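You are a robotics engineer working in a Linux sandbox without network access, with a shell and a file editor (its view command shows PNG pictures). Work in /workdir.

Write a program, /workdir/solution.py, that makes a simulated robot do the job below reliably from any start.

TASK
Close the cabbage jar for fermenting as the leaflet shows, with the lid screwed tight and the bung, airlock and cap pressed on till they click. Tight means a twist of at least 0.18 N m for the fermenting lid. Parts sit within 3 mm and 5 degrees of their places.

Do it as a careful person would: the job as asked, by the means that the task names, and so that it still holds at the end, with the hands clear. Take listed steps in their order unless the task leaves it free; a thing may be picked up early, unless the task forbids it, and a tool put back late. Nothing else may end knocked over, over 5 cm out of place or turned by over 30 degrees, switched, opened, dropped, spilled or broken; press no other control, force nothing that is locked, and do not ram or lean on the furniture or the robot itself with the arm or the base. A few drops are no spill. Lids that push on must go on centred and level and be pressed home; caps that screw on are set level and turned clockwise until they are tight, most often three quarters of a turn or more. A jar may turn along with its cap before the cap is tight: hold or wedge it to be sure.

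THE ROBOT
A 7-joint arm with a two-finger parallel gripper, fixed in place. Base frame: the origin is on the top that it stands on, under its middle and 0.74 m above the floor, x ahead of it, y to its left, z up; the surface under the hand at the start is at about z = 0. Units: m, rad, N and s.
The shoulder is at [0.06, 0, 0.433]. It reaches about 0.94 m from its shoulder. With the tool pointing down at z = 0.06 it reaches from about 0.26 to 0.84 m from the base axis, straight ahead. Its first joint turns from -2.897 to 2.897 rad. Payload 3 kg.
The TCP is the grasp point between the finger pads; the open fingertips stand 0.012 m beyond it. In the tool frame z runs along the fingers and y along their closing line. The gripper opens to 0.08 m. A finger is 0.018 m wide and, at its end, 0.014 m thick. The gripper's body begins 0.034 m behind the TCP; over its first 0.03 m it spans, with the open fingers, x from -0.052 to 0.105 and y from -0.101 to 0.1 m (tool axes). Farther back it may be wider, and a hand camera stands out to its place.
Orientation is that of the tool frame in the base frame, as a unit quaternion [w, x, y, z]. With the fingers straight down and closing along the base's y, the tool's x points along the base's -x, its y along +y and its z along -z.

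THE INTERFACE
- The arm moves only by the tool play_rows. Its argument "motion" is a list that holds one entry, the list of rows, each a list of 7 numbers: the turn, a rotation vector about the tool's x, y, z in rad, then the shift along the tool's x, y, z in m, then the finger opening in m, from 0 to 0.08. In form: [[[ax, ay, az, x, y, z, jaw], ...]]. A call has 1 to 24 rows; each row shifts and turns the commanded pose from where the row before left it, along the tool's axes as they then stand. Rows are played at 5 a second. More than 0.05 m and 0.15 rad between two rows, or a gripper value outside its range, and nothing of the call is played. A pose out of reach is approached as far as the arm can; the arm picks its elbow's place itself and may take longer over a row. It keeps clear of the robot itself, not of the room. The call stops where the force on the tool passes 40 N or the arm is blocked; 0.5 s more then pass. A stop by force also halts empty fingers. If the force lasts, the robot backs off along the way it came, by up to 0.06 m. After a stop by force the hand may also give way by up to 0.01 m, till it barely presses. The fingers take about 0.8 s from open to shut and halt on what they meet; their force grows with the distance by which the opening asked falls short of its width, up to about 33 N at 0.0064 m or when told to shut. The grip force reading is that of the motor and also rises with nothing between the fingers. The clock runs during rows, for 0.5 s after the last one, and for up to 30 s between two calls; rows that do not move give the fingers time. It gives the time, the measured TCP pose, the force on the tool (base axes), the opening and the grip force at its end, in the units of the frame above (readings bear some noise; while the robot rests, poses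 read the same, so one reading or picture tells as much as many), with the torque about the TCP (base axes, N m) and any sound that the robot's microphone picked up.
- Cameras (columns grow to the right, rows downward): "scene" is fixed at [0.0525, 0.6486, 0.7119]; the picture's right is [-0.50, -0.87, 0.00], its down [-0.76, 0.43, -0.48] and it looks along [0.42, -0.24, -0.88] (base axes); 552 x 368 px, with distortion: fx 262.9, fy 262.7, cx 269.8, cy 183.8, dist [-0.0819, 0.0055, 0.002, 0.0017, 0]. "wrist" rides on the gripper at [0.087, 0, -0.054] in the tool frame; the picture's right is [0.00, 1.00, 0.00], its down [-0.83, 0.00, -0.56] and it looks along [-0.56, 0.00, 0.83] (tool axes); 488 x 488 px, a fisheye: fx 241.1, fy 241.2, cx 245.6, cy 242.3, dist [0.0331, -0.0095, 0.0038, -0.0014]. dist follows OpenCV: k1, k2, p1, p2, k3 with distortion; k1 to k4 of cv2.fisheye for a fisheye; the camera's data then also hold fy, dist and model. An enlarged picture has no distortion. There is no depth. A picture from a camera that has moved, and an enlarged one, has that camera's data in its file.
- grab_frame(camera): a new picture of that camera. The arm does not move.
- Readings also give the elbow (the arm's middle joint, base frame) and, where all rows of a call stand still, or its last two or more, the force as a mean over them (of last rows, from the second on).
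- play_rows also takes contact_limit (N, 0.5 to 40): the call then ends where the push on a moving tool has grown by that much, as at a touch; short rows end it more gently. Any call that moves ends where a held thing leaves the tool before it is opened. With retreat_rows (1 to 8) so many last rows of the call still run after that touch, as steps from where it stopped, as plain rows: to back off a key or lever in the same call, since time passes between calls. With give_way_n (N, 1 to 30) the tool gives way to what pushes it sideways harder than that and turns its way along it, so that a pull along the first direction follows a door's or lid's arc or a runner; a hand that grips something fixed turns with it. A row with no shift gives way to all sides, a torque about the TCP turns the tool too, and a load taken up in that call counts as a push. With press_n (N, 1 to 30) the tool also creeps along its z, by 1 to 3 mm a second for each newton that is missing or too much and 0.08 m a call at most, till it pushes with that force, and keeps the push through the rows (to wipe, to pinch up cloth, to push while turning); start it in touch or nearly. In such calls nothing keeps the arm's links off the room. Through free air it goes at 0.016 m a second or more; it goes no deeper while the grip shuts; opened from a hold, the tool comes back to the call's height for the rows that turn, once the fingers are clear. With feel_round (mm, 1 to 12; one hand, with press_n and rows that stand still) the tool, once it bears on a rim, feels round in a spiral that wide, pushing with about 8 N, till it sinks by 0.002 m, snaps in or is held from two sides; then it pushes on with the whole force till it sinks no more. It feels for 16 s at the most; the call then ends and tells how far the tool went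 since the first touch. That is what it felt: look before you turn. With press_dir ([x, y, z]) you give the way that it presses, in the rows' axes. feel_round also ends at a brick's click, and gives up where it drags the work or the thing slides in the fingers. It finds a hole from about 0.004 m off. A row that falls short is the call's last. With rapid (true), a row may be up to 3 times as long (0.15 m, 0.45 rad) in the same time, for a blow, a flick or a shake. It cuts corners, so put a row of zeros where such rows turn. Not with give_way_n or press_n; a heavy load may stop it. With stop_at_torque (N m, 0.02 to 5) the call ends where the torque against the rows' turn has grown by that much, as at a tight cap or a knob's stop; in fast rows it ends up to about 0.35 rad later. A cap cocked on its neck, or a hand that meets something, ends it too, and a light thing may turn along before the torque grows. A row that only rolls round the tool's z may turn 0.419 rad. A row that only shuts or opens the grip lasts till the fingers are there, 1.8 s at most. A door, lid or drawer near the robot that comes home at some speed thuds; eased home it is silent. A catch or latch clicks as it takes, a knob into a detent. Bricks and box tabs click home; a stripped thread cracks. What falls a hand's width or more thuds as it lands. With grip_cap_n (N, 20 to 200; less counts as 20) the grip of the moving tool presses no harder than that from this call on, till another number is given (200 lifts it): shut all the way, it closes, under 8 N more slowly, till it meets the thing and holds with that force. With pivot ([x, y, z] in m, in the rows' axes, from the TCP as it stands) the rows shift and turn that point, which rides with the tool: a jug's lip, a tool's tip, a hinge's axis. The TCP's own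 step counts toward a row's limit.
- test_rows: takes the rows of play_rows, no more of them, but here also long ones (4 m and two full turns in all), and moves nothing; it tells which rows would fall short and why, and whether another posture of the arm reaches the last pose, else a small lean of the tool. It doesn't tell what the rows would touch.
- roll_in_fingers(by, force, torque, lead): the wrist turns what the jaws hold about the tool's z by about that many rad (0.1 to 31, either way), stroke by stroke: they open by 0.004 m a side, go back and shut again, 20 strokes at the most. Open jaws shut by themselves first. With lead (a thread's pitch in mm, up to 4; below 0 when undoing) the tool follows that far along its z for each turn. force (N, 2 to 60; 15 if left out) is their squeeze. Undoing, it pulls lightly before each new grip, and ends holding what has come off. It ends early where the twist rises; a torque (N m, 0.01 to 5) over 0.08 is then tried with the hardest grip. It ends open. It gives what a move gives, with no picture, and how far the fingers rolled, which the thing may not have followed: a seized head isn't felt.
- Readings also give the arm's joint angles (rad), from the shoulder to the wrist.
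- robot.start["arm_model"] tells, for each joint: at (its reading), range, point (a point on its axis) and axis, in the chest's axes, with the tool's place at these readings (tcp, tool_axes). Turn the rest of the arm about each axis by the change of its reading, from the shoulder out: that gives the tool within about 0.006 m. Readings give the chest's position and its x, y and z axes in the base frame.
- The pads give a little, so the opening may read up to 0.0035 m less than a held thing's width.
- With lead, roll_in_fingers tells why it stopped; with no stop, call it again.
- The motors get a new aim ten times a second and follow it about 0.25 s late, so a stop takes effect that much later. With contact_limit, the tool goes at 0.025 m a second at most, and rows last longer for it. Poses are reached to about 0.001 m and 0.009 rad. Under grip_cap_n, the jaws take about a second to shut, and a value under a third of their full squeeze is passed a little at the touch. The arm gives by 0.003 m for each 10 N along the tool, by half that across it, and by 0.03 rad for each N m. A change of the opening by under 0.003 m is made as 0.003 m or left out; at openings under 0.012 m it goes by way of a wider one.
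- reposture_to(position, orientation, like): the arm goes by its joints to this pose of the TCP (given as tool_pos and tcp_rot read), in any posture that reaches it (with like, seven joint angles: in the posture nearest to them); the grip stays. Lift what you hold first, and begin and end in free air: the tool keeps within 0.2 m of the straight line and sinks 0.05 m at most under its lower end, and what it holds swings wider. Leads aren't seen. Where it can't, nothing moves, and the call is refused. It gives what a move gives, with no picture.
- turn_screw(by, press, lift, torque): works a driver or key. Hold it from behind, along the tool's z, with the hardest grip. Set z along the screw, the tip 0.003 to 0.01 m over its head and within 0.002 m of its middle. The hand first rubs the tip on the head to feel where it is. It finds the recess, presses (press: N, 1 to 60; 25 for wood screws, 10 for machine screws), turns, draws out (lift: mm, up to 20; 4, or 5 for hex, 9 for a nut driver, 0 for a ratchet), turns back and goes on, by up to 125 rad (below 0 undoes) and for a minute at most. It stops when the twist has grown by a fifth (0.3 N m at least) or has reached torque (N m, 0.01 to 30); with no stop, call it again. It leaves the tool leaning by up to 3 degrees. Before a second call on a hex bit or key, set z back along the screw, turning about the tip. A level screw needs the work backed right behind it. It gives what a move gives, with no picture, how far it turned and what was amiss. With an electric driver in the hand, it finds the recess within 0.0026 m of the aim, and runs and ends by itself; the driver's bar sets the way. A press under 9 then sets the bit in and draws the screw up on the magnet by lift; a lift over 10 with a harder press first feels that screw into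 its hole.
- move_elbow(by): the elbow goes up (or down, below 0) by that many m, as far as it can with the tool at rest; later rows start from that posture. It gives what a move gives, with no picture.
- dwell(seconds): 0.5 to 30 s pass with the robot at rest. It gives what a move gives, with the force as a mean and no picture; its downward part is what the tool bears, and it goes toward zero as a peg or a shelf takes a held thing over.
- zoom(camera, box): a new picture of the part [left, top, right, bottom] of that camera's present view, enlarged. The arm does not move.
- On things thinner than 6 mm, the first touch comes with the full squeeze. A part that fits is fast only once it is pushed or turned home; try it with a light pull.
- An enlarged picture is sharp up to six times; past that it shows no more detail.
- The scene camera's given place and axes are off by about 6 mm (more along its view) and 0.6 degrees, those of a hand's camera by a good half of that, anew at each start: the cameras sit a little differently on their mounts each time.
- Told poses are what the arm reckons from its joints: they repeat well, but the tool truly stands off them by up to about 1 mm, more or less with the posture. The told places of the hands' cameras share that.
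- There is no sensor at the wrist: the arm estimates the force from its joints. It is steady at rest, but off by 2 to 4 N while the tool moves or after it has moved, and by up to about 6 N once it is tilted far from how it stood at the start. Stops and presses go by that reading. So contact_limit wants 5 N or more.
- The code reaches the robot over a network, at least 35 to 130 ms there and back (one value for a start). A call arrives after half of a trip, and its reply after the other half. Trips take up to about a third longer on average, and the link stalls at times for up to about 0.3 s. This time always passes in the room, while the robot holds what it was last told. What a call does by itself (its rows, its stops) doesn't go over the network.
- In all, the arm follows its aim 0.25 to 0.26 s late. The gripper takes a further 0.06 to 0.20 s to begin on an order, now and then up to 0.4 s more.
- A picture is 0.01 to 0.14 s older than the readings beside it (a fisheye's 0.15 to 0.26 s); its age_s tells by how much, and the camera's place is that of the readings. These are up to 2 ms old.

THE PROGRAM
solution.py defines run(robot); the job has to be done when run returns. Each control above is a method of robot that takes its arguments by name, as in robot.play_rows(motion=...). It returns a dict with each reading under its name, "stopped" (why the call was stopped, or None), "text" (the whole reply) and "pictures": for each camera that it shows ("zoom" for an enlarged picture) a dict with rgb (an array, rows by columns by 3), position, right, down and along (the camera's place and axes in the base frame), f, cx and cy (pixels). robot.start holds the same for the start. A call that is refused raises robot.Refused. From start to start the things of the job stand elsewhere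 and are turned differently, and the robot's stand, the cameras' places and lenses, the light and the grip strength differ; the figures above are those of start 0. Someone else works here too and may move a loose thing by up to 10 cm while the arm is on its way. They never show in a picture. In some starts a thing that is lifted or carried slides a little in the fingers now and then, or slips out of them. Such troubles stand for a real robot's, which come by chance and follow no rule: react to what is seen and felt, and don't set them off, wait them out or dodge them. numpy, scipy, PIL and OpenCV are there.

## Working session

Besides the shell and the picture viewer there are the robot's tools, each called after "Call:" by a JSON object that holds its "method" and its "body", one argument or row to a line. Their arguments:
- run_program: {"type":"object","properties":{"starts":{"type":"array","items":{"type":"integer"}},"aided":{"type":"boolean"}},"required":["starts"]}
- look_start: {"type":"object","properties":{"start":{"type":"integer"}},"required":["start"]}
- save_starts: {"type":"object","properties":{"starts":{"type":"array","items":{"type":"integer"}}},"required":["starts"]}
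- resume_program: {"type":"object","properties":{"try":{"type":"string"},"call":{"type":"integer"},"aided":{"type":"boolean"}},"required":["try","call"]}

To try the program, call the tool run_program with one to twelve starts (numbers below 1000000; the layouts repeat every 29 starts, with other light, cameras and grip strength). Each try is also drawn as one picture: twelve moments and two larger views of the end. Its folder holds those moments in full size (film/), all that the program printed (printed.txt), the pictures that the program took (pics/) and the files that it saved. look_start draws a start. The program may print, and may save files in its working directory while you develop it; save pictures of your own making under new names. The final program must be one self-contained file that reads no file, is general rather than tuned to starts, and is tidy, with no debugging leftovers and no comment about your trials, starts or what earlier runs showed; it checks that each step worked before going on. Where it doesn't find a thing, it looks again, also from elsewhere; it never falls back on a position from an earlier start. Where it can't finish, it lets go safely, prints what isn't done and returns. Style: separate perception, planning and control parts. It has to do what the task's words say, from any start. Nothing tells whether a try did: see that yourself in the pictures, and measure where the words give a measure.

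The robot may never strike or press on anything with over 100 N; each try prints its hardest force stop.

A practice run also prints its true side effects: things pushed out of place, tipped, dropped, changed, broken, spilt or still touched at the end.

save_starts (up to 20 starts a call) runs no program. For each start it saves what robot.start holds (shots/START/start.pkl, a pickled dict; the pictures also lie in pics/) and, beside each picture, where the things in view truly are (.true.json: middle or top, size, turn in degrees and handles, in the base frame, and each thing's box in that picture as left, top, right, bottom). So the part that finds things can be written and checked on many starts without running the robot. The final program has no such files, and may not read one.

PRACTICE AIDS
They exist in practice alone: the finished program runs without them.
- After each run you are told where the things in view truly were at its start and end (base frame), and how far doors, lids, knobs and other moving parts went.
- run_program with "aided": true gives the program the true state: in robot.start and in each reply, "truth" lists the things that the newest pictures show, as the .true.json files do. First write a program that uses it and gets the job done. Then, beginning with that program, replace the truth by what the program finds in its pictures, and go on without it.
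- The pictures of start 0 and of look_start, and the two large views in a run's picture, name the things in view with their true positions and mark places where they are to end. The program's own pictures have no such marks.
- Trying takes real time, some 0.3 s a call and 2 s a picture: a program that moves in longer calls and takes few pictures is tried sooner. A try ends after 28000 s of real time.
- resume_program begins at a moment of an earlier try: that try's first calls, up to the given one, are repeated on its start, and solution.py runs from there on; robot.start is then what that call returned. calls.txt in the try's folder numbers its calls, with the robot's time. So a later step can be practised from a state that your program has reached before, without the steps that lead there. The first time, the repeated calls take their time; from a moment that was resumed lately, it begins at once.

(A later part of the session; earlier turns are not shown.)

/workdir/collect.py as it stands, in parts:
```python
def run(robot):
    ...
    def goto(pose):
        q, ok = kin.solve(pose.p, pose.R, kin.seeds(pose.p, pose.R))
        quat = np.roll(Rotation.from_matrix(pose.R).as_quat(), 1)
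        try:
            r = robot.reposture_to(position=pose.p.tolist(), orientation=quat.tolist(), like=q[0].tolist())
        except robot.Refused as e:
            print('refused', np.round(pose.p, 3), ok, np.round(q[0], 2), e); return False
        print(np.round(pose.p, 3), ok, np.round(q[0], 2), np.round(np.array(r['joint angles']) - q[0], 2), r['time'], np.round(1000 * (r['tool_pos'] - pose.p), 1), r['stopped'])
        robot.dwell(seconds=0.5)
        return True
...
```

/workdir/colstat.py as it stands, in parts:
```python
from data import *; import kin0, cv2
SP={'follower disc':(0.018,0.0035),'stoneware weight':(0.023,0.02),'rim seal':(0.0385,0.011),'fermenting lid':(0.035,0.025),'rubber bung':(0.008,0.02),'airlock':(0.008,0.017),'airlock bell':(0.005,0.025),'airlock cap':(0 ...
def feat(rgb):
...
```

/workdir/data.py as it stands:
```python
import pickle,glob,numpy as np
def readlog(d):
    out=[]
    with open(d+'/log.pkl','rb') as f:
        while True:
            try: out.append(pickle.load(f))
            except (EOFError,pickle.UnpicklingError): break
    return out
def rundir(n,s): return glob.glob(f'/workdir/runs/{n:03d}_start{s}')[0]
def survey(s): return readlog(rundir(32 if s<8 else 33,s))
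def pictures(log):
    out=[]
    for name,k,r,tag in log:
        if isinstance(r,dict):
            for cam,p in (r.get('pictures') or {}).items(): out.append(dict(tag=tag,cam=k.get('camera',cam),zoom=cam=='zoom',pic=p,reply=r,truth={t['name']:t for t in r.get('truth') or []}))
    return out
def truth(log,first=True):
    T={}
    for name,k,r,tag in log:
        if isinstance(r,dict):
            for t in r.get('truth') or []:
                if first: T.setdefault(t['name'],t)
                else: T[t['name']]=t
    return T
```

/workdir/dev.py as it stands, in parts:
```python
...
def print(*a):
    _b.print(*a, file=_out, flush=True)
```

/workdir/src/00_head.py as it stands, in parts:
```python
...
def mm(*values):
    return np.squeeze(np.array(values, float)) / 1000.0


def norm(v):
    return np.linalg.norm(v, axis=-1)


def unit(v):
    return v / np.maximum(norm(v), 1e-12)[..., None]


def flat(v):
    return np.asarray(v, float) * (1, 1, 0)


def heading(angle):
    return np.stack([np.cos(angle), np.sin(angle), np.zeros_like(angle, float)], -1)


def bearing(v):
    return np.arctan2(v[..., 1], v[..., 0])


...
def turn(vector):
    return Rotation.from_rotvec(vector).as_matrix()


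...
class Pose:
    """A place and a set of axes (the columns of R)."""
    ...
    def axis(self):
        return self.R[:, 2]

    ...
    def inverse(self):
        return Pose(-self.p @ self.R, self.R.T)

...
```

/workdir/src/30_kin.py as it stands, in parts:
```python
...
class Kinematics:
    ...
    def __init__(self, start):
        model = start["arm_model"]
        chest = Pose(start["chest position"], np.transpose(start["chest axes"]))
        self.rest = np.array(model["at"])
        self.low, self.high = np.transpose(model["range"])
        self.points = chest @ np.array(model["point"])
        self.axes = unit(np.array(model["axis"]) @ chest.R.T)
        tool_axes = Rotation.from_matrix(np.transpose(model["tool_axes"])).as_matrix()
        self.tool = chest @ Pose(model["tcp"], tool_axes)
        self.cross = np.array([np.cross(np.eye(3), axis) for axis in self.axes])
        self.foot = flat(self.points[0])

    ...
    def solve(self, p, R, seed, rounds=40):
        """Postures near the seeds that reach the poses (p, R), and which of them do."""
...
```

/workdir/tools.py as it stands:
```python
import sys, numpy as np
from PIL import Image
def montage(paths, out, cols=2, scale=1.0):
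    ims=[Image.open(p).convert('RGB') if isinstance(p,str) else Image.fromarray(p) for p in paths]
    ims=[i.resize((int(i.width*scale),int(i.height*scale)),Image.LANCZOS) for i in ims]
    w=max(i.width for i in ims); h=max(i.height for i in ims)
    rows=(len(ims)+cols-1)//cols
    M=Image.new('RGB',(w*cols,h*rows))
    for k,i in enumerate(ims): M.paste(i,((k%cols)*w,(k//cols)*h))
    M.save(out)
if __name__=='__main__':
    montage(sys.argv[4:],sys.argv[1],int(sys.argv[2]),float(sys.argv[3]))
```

```bash
cd /workdir && cat > src/10_things.py <<'EOF'


class Box:
    def __init__(self, low, high, pose=None):
        low, high = np.array(low, float), np.array(high, float)
        self.half = (high - low) / 2
        self.pose = (pose or Pose()) @ Pose((high + low) / 2)

    def moved(self, pose):
        return Box(-self.half, self.half, pose @ self.pose)

    def distance(self, points):
        excess = abs(self.pose.local(points)) - self.half
        return norm(np.maximum(excess, 0)) + np.minimum(excess.max(-1), 0)

    def hides(self, points, eye):
        """Whether the way from each point to the eye passes through this solid's box."""
        start = self.pose.local(points)
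        way = self.pose.local(eye) - start + 1e-12
        a, b = (-self.half - start) / way, (self.half - start) / way
        return np.maximum(np.minimum(a, b).max(-1), 0) < np.minimum(np.maximum(a, b).min(-1), 1)

    def skin(self, spacing):
        """Points all over the surface."""
        ticks = [np.linspace(-h, h, int(np.ceil(2 * h / spacing)) + 1) for h in self.half]
        points = np.stack(np.meshgrid(*ticks), -1).reshape(-1, 3)
        return self.pose @ points[(abs(points) >= self.half - 1e-9).any(1)]


class Tube(Box):
    """A cylinder along z, solid or with a bore."""

    def __init__(self, bottom, top, radius, bore=0.0, pose=None):
        super().__init__((-radius, -radius, bottom), (radius, radius, top), pose)
        self.radius, self.bore = radius, bore

    def moved(self, pose):
        return Tube(-self.half[2], self.half[2], self.radius, self.bore, pose @ self.pose)

    def distance(self, points):
        local = self.pose.local(points)
        r = norm(local[..., :2])
        across = np.maximum(r - self.radius, self.bore - r if self.bore else -np.inf)
        along = abs(local[..., 2]) - self.half[2]
        return (np.hypot(np.maximum(across, 0), np.maximum(along, 0))
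                + np.minimum(np.maximum(across, along), 0))

    def skin(self, spacing):
        count = max(6, int(np.ceil(2 * np.pi * self.radius / spacing)))
        ring = self.radius * heading(np.arange(count) * 2 * np.pi / count)
        heights = np.linspace(-1, 1, int(np.ceil(2 * self.half[2] / spacing)) + 1) * self.half[2]
        return self.pose @ np.concatenate([ring + z * Z for z in heights])


def distance(solids, points):
    nearest = np.full(np.shape(points)[:-1], np.inf)
    for solid in solids:
        nearest = np.minimum(nearest, solid.distance(points))
    return nearest


def circle(radius, z, centre=(0, 0)):
    """Points and tangents of a level circle, given in mm."""
    angles = np.linspace(0, 2 * np.pi, int(np.clip(2.5 * radius, 24, 72)), endpoint=False)
    return mm(*centre, z) + mm(radius) * heading(angles), heading(angles + np.pi / 2)


def polygon(*corners, count=16):
    """Points and tangents along a closed polygon, given in mm."""
    corners = mm(*corners)
    sides = np.roll(corners, -1, 0) - corners
    shares = np.linspace(0.08, 0.92, count)[None, :, None]
    points = corners[:, None] + shares * sides[:, None]
    return points.reshape(-1, 3), np.repeat(unit(sides), count, 0)


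def rectangle(half_x, half_y, z, x=0.0, count=16):
    return polygon(*[(x + i * half_x, j * half_y, z)
                     for i, j in ((1, 1), (-1, 1), (-1, -1), (1, -1))], count=count)


@dataclass(eq=False)
class Shape:
    """A rigid thing: its solids, the lines that show on it, and its colour.

    The colour is a range for log(R/G), log(B/G) and log(G), each less the table top's value.
    """
    solids: list
    lines: list
    colour: tuple
    see_through: bool = False

    def at(self, pose):
        return [solid.moved(pose) for solid in self.solids]

    @property
    def size(self):
        return max(norm(points).max() for points, _ in self.lines)


def turned_shape(sections, rims, colour, see_through=False):
    """A round thing from sections (bottom, top, radius, bore) and rims (radius, z), in mm."""
    return Shape([Tube(*mm(*section)) for section in sections],
                 [circle(*rim) for rim in rims], colour, see_through)


WOOD = ((-0.10, 0.10), (-0.20, 0.16), (-1.0, 0.7))
KRAUT = ((-0.42, -0.15), (-0.15, 0.22), (-0.4, 0.8))
SHADOW = ((-0.3, 0.5), (-0.4, 0.6), (-4.0, -0.85))

HOLDER = Shape(
    [Box(mm(-70, -70, 0), mm(70, 70, 30))],
    [rectangle(70, 70, 30)]
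    + [circle(5.5, 30.5, centre) for centre in itertools.product((-60, 60), repeat=2)],
    ((-0.12, 0.35), (0.05, 0.5), (-2.2, -0.45)))
GLASS = [Box(mm(-47, -47, 10), mm(47, 47, 122)), Tube(*mm(122, 148, 43))]
BLOCK = Shape(
    [Box(mm(-65, -30, 0), mm(65, 30, 22))],
    [rectangle(65, 30, 22), rectangle(4.5, 4.5, 22, -30, 5), rectangle(7, 7, 22, 30, 5)],
    WOOD)
LEAFLET_SLOPE = np.radians(27)
LEAFLET = Shape(
    [Box(mm(-210, 0, 0), mm(210, 4, 297), Pose(R=turn(-X * LEAFLET_SLOPE))),
     Box(mm(-210, 0, 0), mm(210, 193, 4))],
    [polygon((-210, 0, 0), (210, 0, 0), (210, 135, 265), (-210, 135, 265), count=24)],
    ((-0.30, -0.10), (0.18, 0.48), (-0.9, 0.7)))


@dataclass(eq=False)
class Part:
    """A part of the kit. Its frame sits in the middle of its foot, z along its axis."""
    name: str
    shape: Shape
    seat: float            # height of its foot in the closed jar
    mouth: float           # height of its foot where it first meets what it goes on
    grip: float            # how far above its foot the TCP takes it
    floor: float           # the fingertips stay higher above its foot than this
    width: float           # what the fingers close on
    squeeze: float         # opening asked for while it is held
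    offset: float = 0.0    # from its axis to the place where it is gripped

    @property
    def radius(self):
        return max(solid.radius for solid in self.shape.solids)

    @property
    def height(self):
        return max(solid.pose.p[2] + solid.half[2] for solid in self.shape.solids)

    def middle(self, pose):
        return pose @ (Z * self.height / 2)


DISC = Part("follower disc", turned_shape(
    [(0, 3.3, 34), (3.3, 47, 6), (47, 49, 4.5)], [(34, 0), (34, 3.3), (4.1, 49)],
    ((-0.29, -0.13), (0.24, 0.48), (-0.3, 0.9))),
    *mm(95, 148, 41, 12, 12, 0))
WEIGHT = Part("weight", turned_shape(
    [(0, 20, 32, 7), (20, 40, 14, 7)], [(32, 0), (32, 20), (14, 40), (7, 40)],
    ((-0.72, -0.28), (0.46, 0.80), (-1.3, 0.3))),
    *mm(98.5, 148, 42, 22, 28, 0))
SEAL = Part("rim seal", turned_shape(
    [(0, 11, 43, 34)], [(43, 0), (43, 11), (34, 0), (34, 11)],
    ((0.25, 1.4), (-0.35, 0.35), (-1.8, 0.3))),
    *mm(140, 148, 16, 3, 9, 0, 38.5))
LID = Part("lid", turned_shape(
    [(0, 25, 47.5), (25, 42, 21.5, 8)], [(47.5, 0), (47.5, 25), (8.8, 42)],
    ((-1.0, -0.42), (-0.05, 0.40), (-1.5, 0.3))),
    *mm(130, 151, 40.5, 27, 44, 0))
BUNG = Part("bung", turned_shape(
    [(0, 9.4, 7.5, 4.7), (9.4, 21.4, 12.5, 4.7)], [(7.5, 0), (12.5, 9.4), (12.5, 21.4), (6, 21.4)],
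    ((-0.45, 0.02), (0.08, 0.75), (-4.0, -0.7))),
    *mm(162.6, 172, 25, 12, 25, 21.5))
AIRLOCK = Part("airlock", turned_shape(
    [(0, 17, 4.5), (17, 23, 10), (23, 28, 15), (28, 79, 17)],
    [(17, 28), (17, 52), (17, 79), (15, 79), (3.5, 0)],
    ((-0.48, -0.22), (0.30, 0.62), (-0.35, 0.9)), see_through=True),
    *mm(167, 184, 59, 30, 34, 28))
BELL = Part("bell", turned_shape(
    [(0, 31, 11.5)], [(11.5, 0), (11.5, 30.5)],
    ((-0.08, 0.4), (-3.5, -0.25), (-1.5, 0.8))),
    *mm(202, 246, 33, 20, 23, 17))
CAP = Part("cap", turned_shape(
    [(0, 15, 20)], [(20, 0), (20, 14.5)],
    ((-1.3, -0.38), (0.74, 1.5), (-1.5, 0.4))),
    *mm(235, 246, 15, 2, 40, 33))
PARTS = (DISC, WEIGHT, SEAL, LID, BUNG, AIRLOCK, BELL, CAP)

CAMERA_PLACE = mm(87, 0, -54)
HAND_BODY = [Box(mm(-32, -101, -100), mm(32, 101, -34)),
             Box(mm(-52, -22, -100), mm(-20, 22, -45)),
             Box(mm(30, -12, -112), mm(80, 12, -66)),
             Box(mm(68, -22, -92), mm(116, 22, -40)),
             Box(mm(-24, -92, -142), mm(24, 92, -100)),
             Tube(*mm(-160, -100, 46))]


def fingers(opening):
    """The two fingers, in the tool frame; they widen towards the hand."""
    steps = ((-9, 12, 0, 14, 9), (-18, -9, 2, 22, 10), (-34, -18, 6, 33, 11))
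    return [Box(mm(-half, inner, bottom), mm(half, outer, top),
                Pose(side * Y * opening / 2, turn(Z * np.pi * (side < 0))))
            for side in (1, -1) for bottom, top, inner, outer, half in steps]
EOF
cat > src/20_see.py <<'EOF'


# ======================================================================================
# Perception
# ======================================================================================

class Camera:
    """What this start has taught about a camera: its mounting error and its colour cast."""

    def __init__(self):
        self.error = np.zeros(6)
        self.wood_seen = []

    @property
    def wood(self):
        return np.median(self.wood_seen, 0) if self.wood_seen else np.array([0.24, -0.45, 4.95])


class View:
    """A picture with its geometry. hand lists the robot's own solids in front of it."""

    def __init__(self, picture, camera, hand=()):
        self.camera, self.hand = camera, list(hand)
        axes = np.transpose([picture["right"], picture["down"], picture["along"]])
        self.told = Pose(picture["position"], Rotation.from_matrix(axes).as_matrix())
        self.focal = np.array([picture["f"], picture.get("fy", picture["f"])], float)
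        self.centre = np.array([picture["cx"], picture["cy"]], float)
        self.fisheye = picture.get("model") == "fisheye"
        self.dist = np.array(picture.get("dist", np.zeros(5)), float)
        self.rgb = np.ascontiguousarray(picture["rgb"], np.uint8)
        self.size = np.array(self.rgb.shape[1::-1])
        red, green, blue = np.moveaxis(np.log(cv2.GaussianBlur(
            self.rgb.astype(np.float32), (0, 0), 0.6) + 6), 2, 0)
        self.tint = np.stack([red - green, blue - green, green], -1)
        self.cache = {}

    def learn_wood(self):
        woody = ((self.tint > (0.12, -0.9, 4.0)) & (self.tint < (0.5, -0.22, 6.0))).all(-1)
        if woody.mean() > 0.05:
            self.camera.wood_seen.append(np.median(self.tint[woody], 0))

    def pose(self, error=None):
        error = self.camera.error if error is None else error
        return self.told @ Pose(error[:3], turn(error[3:]))

    @property
    def eye(self):
        return self.pose().p

    def pixel_size(self, point):
        """The length at a point that one pixel spans."""
        return norm(point - self.eye) / self.focal[0]

    def project(self, points, error=None):
        """Pixel coordinates; far outside the picture for points that the lens cannot see."""
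        local = self.pose(error).local(points)
        across = np.maximum(norm(local[..., :2]), 1e-9)
        angle = np.arctan2(across, local[..., 2])
        if self.fisheye:
            bent = angle * np.polyval([*self.dist[::-1], 1], angle ** 2)
            plane = local[..., :2] * (bent / across)[..., None]
        else:
            plane = local[..., :2] / np.maximum(local[..., 2:], 1e-6)
            if self.dist.any():
                k1, k2, p1, p2, k3 = self.dist
                r2 = (plane ** 2).sum(-1, keepdims=True)
                plane = (plane * (1 + r2 * (k1 + r2 * (k2 + r2 * k3)) + 2 * (plane @ (p2, p1))[..., None])
                         + r2 * (p2, p1))
        return np.where((angle < 1.06)[..., None], plane * self.focal + self.centre, -1e4)

    def at_height(self, pixels, z):
        """The points at height z that the pixels look at (NaN above the horizon)."""
        plane = ((np.reshape(pixels, (-1, 2)) - self.centre) / self.focal)[:, None]
        undistort = cv2.fisheye.undistortPoints if self.fisheye else cv2.undistortPoints
        plane = undistort(plane, np.eye(3), self.dist)[:, 0]
        pose = self.pose()
        rays = np.c_[plane, np.ones(len(plane))] @ pose.R.T
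        length = np.where(rays[:, 2] < -0.05, (z - pose.p[2]) / np.minimum(rays[:, 2], -0.05), np.nan)
        return pose.p + rays * length[:, None]

    def contains(self, pixels, border=2):
        return ((pixels >= border) & (pixels <= self.size - 1 - border)).all(-1)

    def shows(self, points, screens=()):
        """Whether the points are in the picture, and behind neither the hand nor a screen."""
        shown, eye = self.contains(self.project(points)), self.eye
        for solid in [*self.hand, *screens]:
            shown &= ~solid.hides(points, eye)
        return shown

    def _cached(self, key, make):
        if key not in self.cache:
            self.cache[key] = make()
        return self.cache[key]

    def likeness(self, colour, blur=0):
        """How well each pixel matches a colour range, 0 to 1."""
        def make():
            if blur:
                return cv2.GaussianBlur(self.likeness(colour), (0, 0), blur)
            low, high = np.transpose(colour) + self.camera.wood
            depth = np.minimum(self.tint - low, high - self.tint) / (0.06, 0.08, 0.25)
            return np.clip(depth + 0.5, 0, 1).min(-1).astype(np.float32)
        return self._cached((colour, blur), make)

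    @property
    def lab(self):
        return self._cached("lab", lambda: cv2.GaussianBlur(
            cv2.cvtColor(self.rgb, cv2.COLOR_RGB2LAB) * np.float32([0.6, 1, 1]), (0, 0), 0.8))

    def edge_field(self, blur):
        """Saturated structure tensor (xx, xy, yy), spread out so that near misses score."""
        def make():
            if blur:
                return cv2.GaussianBlur(self.edge_field(0), (0, 0), blur) * np.float32(np.sqrt(blur))
            gx, gy = (cv2.Sobel(self.lab, -1, *order, scale=1 / 8) for order in ((1, 0), (0, 1)))
            tensor = np.stack([(a * b).sum(-1) for a, b in ((gx, gx), (gx, gy), (gy, gy))], -1)
            return tensor / (tensor[..., :1] + tensor[..., 2:] + 16)
        return self._cached(("edges", blur), make)

    def find_edges(self, pixels, normals, reach):
        """Offset along each normal to the best edge within reach, and that edge's contrast."""
        ticks = np.arange(-reach - 1.5, reach + 1.51, 0.5)
        line = pixels[:, None] + ticks[None, :, None] * normals[:, None]
        side = (normals[:, ::-1] * (1, -1))[:, None]
        profile = sum(sample(self.lab, line + k * side) for k in (-1.5, 0, 1.5)) / 3
        step = norm(profile[:, 4:] - profile[:, :-4])
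        before, here, after, ticks = step[:, :-2], step[:, 1:-1], step[:, 2:], ticks[3:-3]
        merit = (np.minimum(here, 20) * ((here >= before) & (here > after))
                 * np.exp(-0.5 * (ticks / (0.7 * reach)) ** 2))
        pick = np.arange(len(pixels)), merit.argmax(1)
        a, b, c = before[pick], here[pick], after[pick]
        offset = ticks[pick[1]] + 0.25 * (a - c) / np.minimum(a - 2 * b + c, -1e-6)
        found = merit[pick] > 0
        return np.where(found, offset, 0), np.where(found, b, 0)


def sample(image, pixels):
    """Bilinear lookup for any array of pixel coordinates; zero outside the picture."""
    points = np.reshape(pixels, (-1, 2)).astype(np.float32)
    padded = np.resize(points, (len(points) // 1024 + 1, 1024, 2))
    values = cv2.remap(image, padded, None, cv2.INTER_LINEAR).reshape(-1, *image.shape[2:])
    return values[:len(points)].reshape(*np.shape(pixels)[:-1], *image.shape[2:])


class Outline:
    """The points of a shape's edges that a view shows, in the shape's own frame."""

    def __init__(self, view, shape, pose, screens=()):
        eye = pose.local(view.eye)
        lines = shape.lines + [line for solid in shape.solids for line in self._flanks(solid, eye)]
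        points, tangents = (np.concatenate(column) for column in zip(*lines))
        sight = unit(eye - points)
        across = unit(np.cross(tangents, sight))
        way = np.linspace(0, 2, 81)[None, 1:, None] ** 2 * shape.size / 2 * sight[:, None]
        open_to_eye = distance(shape.solids, points[:, None] + way).min(1) > -3e-4
        through = np.concatenate([way, -way], 1)
        covered = [distance(shape.solids, (points + side * 0.0015 * across)[:, None] + through).min(1) < 0
                   for side in (1, -1)]
        across[covered[0]] *= -1
        border = covered[0] != covered[1]
        keep = open_to_eye & view.shows(pose @ points, screens)
        self.share = keep.sum() / max(open_to_eye.sum(), 1)
        self.view, self.points, self.border = view, points[keep], border[keep]
        self.pixels = view.project(pose @ self.points)
        along = unit(view.project(pose @ (points + 1e-4 * tangents)[keep]) - self.pixels)
        outward = view.project(pose @ (points + 1e-4 * across)[keep]) - self.pixels
        self.normals = along[:, ::-1] * (1, -1)
        self.normals *= np.where((self.normals * outward).sum(1) < 0, -1, 1)[:, None]

    @staticmethod
    def _flanks(solid, eye):
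        if not isinstance(solid, Tube) or solid.half[2] < 0.0035 or norm(eye[:2]) < 1.05 * solid.radius:
            return []
        heights = np.linspace(-0.8, 0.8, int(solid.half[2] / 0.001))[:, None] * solid.half[2] * Z
        spread = np.arccos(solid.radius / norm(eye[:2]))
        return [(solid.pose @ (solid.radius * heading(bearing(eye) + side * spread) + heights),
                 np.tile(Z, (len(heights), 1))) for side in (1, -1)]

    def edge_score(self, pixels, blur):
        nx, ny = self.normals.T
        weights = np.stack([nx * nx, 2 * nx * ny, ny * ny], -1)
        return (sample(self.view.edge_field(blur), pixels) * weights).sum(-1).mean(-1)

    def colour_score(self, pixels, colour, blur, depth):
        """The shape's colour just inside its border, less that just outside."""
        if not self.border.any():
            return np.zeros(pixels.shape[:-2])
        likeness, pixels = self.view.likeness(colour, blur), pixels[..., self.border, :]
        step = depth * self.normals[self.border]
        return (sample(likeness, pixels - step) - sample(likeness, pixels + step)).mean(-1)


@dataclass
class Fit:
    pose: Pose
    edges: float = 0.0     # share of the outline that lies on an edge in the picture
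    colour: float = 0.0    # contrast of the shape's colour across its border
    share: float = 0.0     # share of the outline that nothing hides
    pixel: float = 1.0     # size of a pixel at the shape

    @property
    def score(self):
        return (self.edges + self.colour) / 2


class Matcher:
    """Fits a shape to one view, starting from a guess.

    spread gives the guess's uncertainty as three shifts and three turns, in the given axes and
    about the given pivot; a zero holds that freedom fixed.
    """

    def __init__(self, view, shape, guess, spread, axes=None, pivot=None, screens=()):
        self.view, self.shape, self.screens = view, shape, screens
        self.frame = Pose(guess.p if pivot is None else pivot, axes)
        self.guess = self.frame.inverse() @ guess
        self.spread = np.array(spread, float)
        self.pixel = view.pixel_size(guess.p)
        self.state = np.zeros(6)

    @property
    def pose(self):
        change = self.state * self.spread
        return self.frame @ Pose(change[:3], turn(change[3:])) @ self.guess

    def _outline(self):
        return Outline(self.view, self.shape, self.pose, self.screens)

    def _pixels(self, outline, states):
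        change = states * self.spread
        points = (self.guess @ outline.points) @ turn(change[:, 3:]).transpose(0, 2, 1)
        return self.view.project(self.frame @ (points + change[:, None, :3]))

    def search(self):
        """Random search from coarse to fine, on colour and edges."""
        lever = np.repeat((1, self.shape.size / 2), 3)
        stride = self.spread * lever / self.pixel
        random, reach, outline = np.random.default_rng(0), stride.max(), self._outline()
        count = min(60 * 2 ** np.count_nonzero(stride > 0.2 * reach), 700)
        while reach > 0.7 and len(outline.points) > 10:
            blur = 2 ** int(np.clip(np.log2(reach / 2), 0, 3))
            states = random.normal(size=(count, 6)) * np.minimum(1, reach / np.maximum(stride, 1e-9))
            states = self.state + states * (stride > 0) * (np.arange(count) > 0)[:, None]
            pixels = self._pixels(outline, states)
            score = outline.edge_score(pixels, blur) - 0.006 * (states ** 2).sum(1)
            if not self.shape.colour is WOOD:
                score += outline.colour_score(pixels, self.shape.colour, blur, 1.5 * blur)
            self.state = states[score.argmax()]
            reach /= 2.2
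        return self

    def refine(self):
        """Robust least squares on the distances to the nearest edges."""
        slack = max(0.6, 1.2e-4 / self.pixel)
        for reach in (5 * slack, 3 * slack):
            outline = self._outline()
            if len(outline.points) <= 10:
                break
            for _ in range(3):
                pixels = self._pixels(outline, self.state + np.r_[np.zeros((1, 6)), 0.01 * np.eye(6)])
                slopes = ((pixels[1:] - pixels[0]) * outline.normals).sum(-1).T / 0.01
                offset, contrast = self.view.find_edges(pixels[0], outline.normals, np.ceil(reach))
                step = np.zeros(6)
                for _ in range(3):
                    weight = np.clip(contrast / 8, 0, 1) / (1 + ((offset - slopes @ step) / slack) ** 2)
                    weighted = slopes.T * weight * 40 / len(weight) / slack ** 2
                    step = np.linalg.solve(weighted @ slopes + np.eye(6), weighted @ offset - self.state)
                self.state = self.state + step
        return self

    def result(self):
        outline = self._outline()
        if len(outline.points) <= 10:
            return Fit(self.pose)
        slack = max(1.0, 3e-4 / self.pixel)
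        offset, contrast = self.view.find_edges(outline.pixels, outline.normals, np.ceil(2 * slack))
        edges = (np.clip(contrast / 3 - 0.7, 0, 1) * (abs(offset) <= slack)).mean()
        colour = outline.colour_score(outline.pixels, self.shape.colour, 0, max(1.5, 0.001 / self.pixel))
        return Fit(self.pose, edges, float(colour), outline.share, self.pixel)


def match(*args, **options):
    return Matcher(*args, **options).search().refine().result()


def on_table(shift, turn_spread=0.0):
    """The spread of something that can only slide and turn on the table."""
    return (shift, shift, 0, 0, 0, turn_spread)


def blobs(view, colour, z, area, wood_around=0.3):
    """Patches of a colour that have about the given area, if they lie at height z, and wood
    around them. Gives each one's place and the heading of its longest extent."""
    mask = cv2.morphologyEx((view.likeness(colour) > 0.5).astype(np.uint8), cv2.MORPH_CLOSE, np.ones((3, 3)))
    count, labels, stats, centres = cv2.connectedComponentsWithStats(mask)
    found = []
    for label, place in zip(range(1, count), view.at_height(centres, z)[1:]):
        if not norm(flat(place)) < 1.15:
            continue
        pixel = view.pixel_size(place)
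        if stats[label, 4] < 8 or not 0.15 < stats[label, 4] * pixel ** 2 / area < 4:
            continue
        if not view.shows(place):
            continue
        rows, columns = np.nonzero(labels == label)
        pixels = np.c_[columns, rows].astype(np.float32)
        hull = cv2.convexHull(pixels)[:, 0]
        around = hull + unit(hull - centres[label]) * max(3, 0.008 / pixel)
        around = np.linspace(around, np.roll(around, 1, 0), 4).reshape(-1, 2)
        if sample(view.likeness(WOOD), around).mean() < wood_around:
            continue
        points = view.at_height(pixels[::len(pixels) // 300 + 1], z)
        if np.isfinite(points).all():
            direction = np.linalg.eigh(np.cov(points.T))[1][:, -1]
            found.append((view.at_height((hull.min(0) + hull.max(0)) / 2, z)[0], bearing(direction)))
    return found
EOF
cat > dv.py <<'EOF'
import importlib,subprocess,sys,glob,numpy as np,cv2,time
from data import *
from tools import montage
open('/workdir/tmp/lib.py','w').write(''.join(open(f).read() for f in sorted(glob.glob('/workdir/src/*.py'))))
sys.path.insert(0,'/workdir/tmp')
import lib as S
from lib import *
NAME={DISC:'follower disc',WEIGHT:'stoneware weight',SEAL:'rim seal',LID:'fermenting lid',BUNG:'rubber bung',AIRLOCK:'airlock',BELL:'airlock bell',CAP:'airlock cap'}
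def toolpose(r): return Pose(r['tool_pos'],Rotation.from_quat(np.roll(r['tcp_rot'],-1)).as_matrix())
def views(log):
    cams={'wrist':Camera(),'scene':Camera()}; out=[]; last=None
    for name,k,r,tag in log:
        if not isinstance(r,dict): continue
        if 'tool_pos' in r: last=r
        for cam,p in (r.get('pictures') or {}).items():
            c=k.get('camera',cam); t=toolpose(last)
            hand=[s.moved(t) for s in (HAND_BODY[:2] if c=='wrist' else HAND_BODY)+fingers(last['opening'])]
            v=View(p,cams[c],hand); v.tag=tag; v.cam=c; v.zoom=cam=='zoom'; v.tool=t; v.opening=last['opening']; v.truth={t['name']:t for t in r.get('truth') or []}
            if not v.zoom: v.learn_wood()
            out.append(v)
    return out
def overlay(v,items,scale=1,crop=None,text=''):
    im=v.rgb.copy(); o=np.zeros(2)
    if crop is not None:
        c=v.project(crop[0]); h=crop[1]/v.pixel_size(crop[0]); scale=crop[2]/(2*h); o=c-h
        im=cv2.warpAffine(im,np.array([[scale,0,-o[0]*scale],[0,scale,-o[1]*scale]]),(crop[2],crop[2]),flags=cv2.INTER_CUBIC)
    elif scale!=1: im=cv2.warpAffine(im,np.array([[scale,0,0],[0,scale,0.]]),tuple((v.size*scale).astype(int).tolist()),flags=cv2.INTER_CUBIC)
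    for it in items:
        ol=Outline(v,*it)
        for p,b in zip(ol.pixels,ol.border): cv2.circle(im,tuple(np.round((p-o)*scale).astype(int).tolist()),1,(255,0,255) if b else (0,255,255),-1)
    if text: cv2.putText(im,text,(3,14),0,0.45,(255,255,255),3); cv2.putText(im,text,(3,14),0,0.45,(0,0,0),1)
    return im
EOF
cat > t1.py <<'EOF'
from dv import *
ims=[]
for s in (0,4,9):
    log=survey(s); V=views(log); T=truth(log)
    j=T['cabbage jar']; J=Pose(flat(j['centre']),turn(Z*np.radians(j['yaw'])))
    l=T['leaflet']; L=Pose(flat(l['centre']),turn(Z*np.radians(l['yaw'])))@Pose((0,-0.0965,0))
    b=T['drying block']; B=Pose(flat(b['centre']),turn(Z*np.radians(b['yaw'])))
    v=[v for v in V if v.tag=='jar 0' and v.zoom][0]; G=[g.moved(J) for g in GLASS]
    t=time.time(); f=match(v,HOLDER,J,(0.005,0.005,0.005,0,0,0.02),screens=G); print(time.time()-t,f.edges,f.colour,f.share,np.round((f.pose.p-J.p)*1000,1))
    ims.append(overlay(v,[(HOLDER,f.pose,G)],scale=1.3))
    for tag in ('tour -10','tour -45'):
        v=[v for v in V if v.tag==tag][0]
        ims.append(overlay(v,[(LEAFLET,L),(BLOCK,B)]+[(p.shape,Pose(flat(T[NAME[p]]['centre']))) for p in PARTS if p is not AIRLOCK],scale=1.3))
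montage(ims,'tmp/m1.png',3,1)
EOF
python3 t1.py
```

```text
0.17235159873962402 0.7216011 0.4378860592842102 0.68125 [6.2 1.5 0.8]
0.07458710670471191 0.8406457 0.1586446464061737 0.675 [ 3.5  4.  -1.6]
0.07361435890197754 0.7608277 0.3791356086730957 0.68125 [ 1.1  0.4 -4.5]
```

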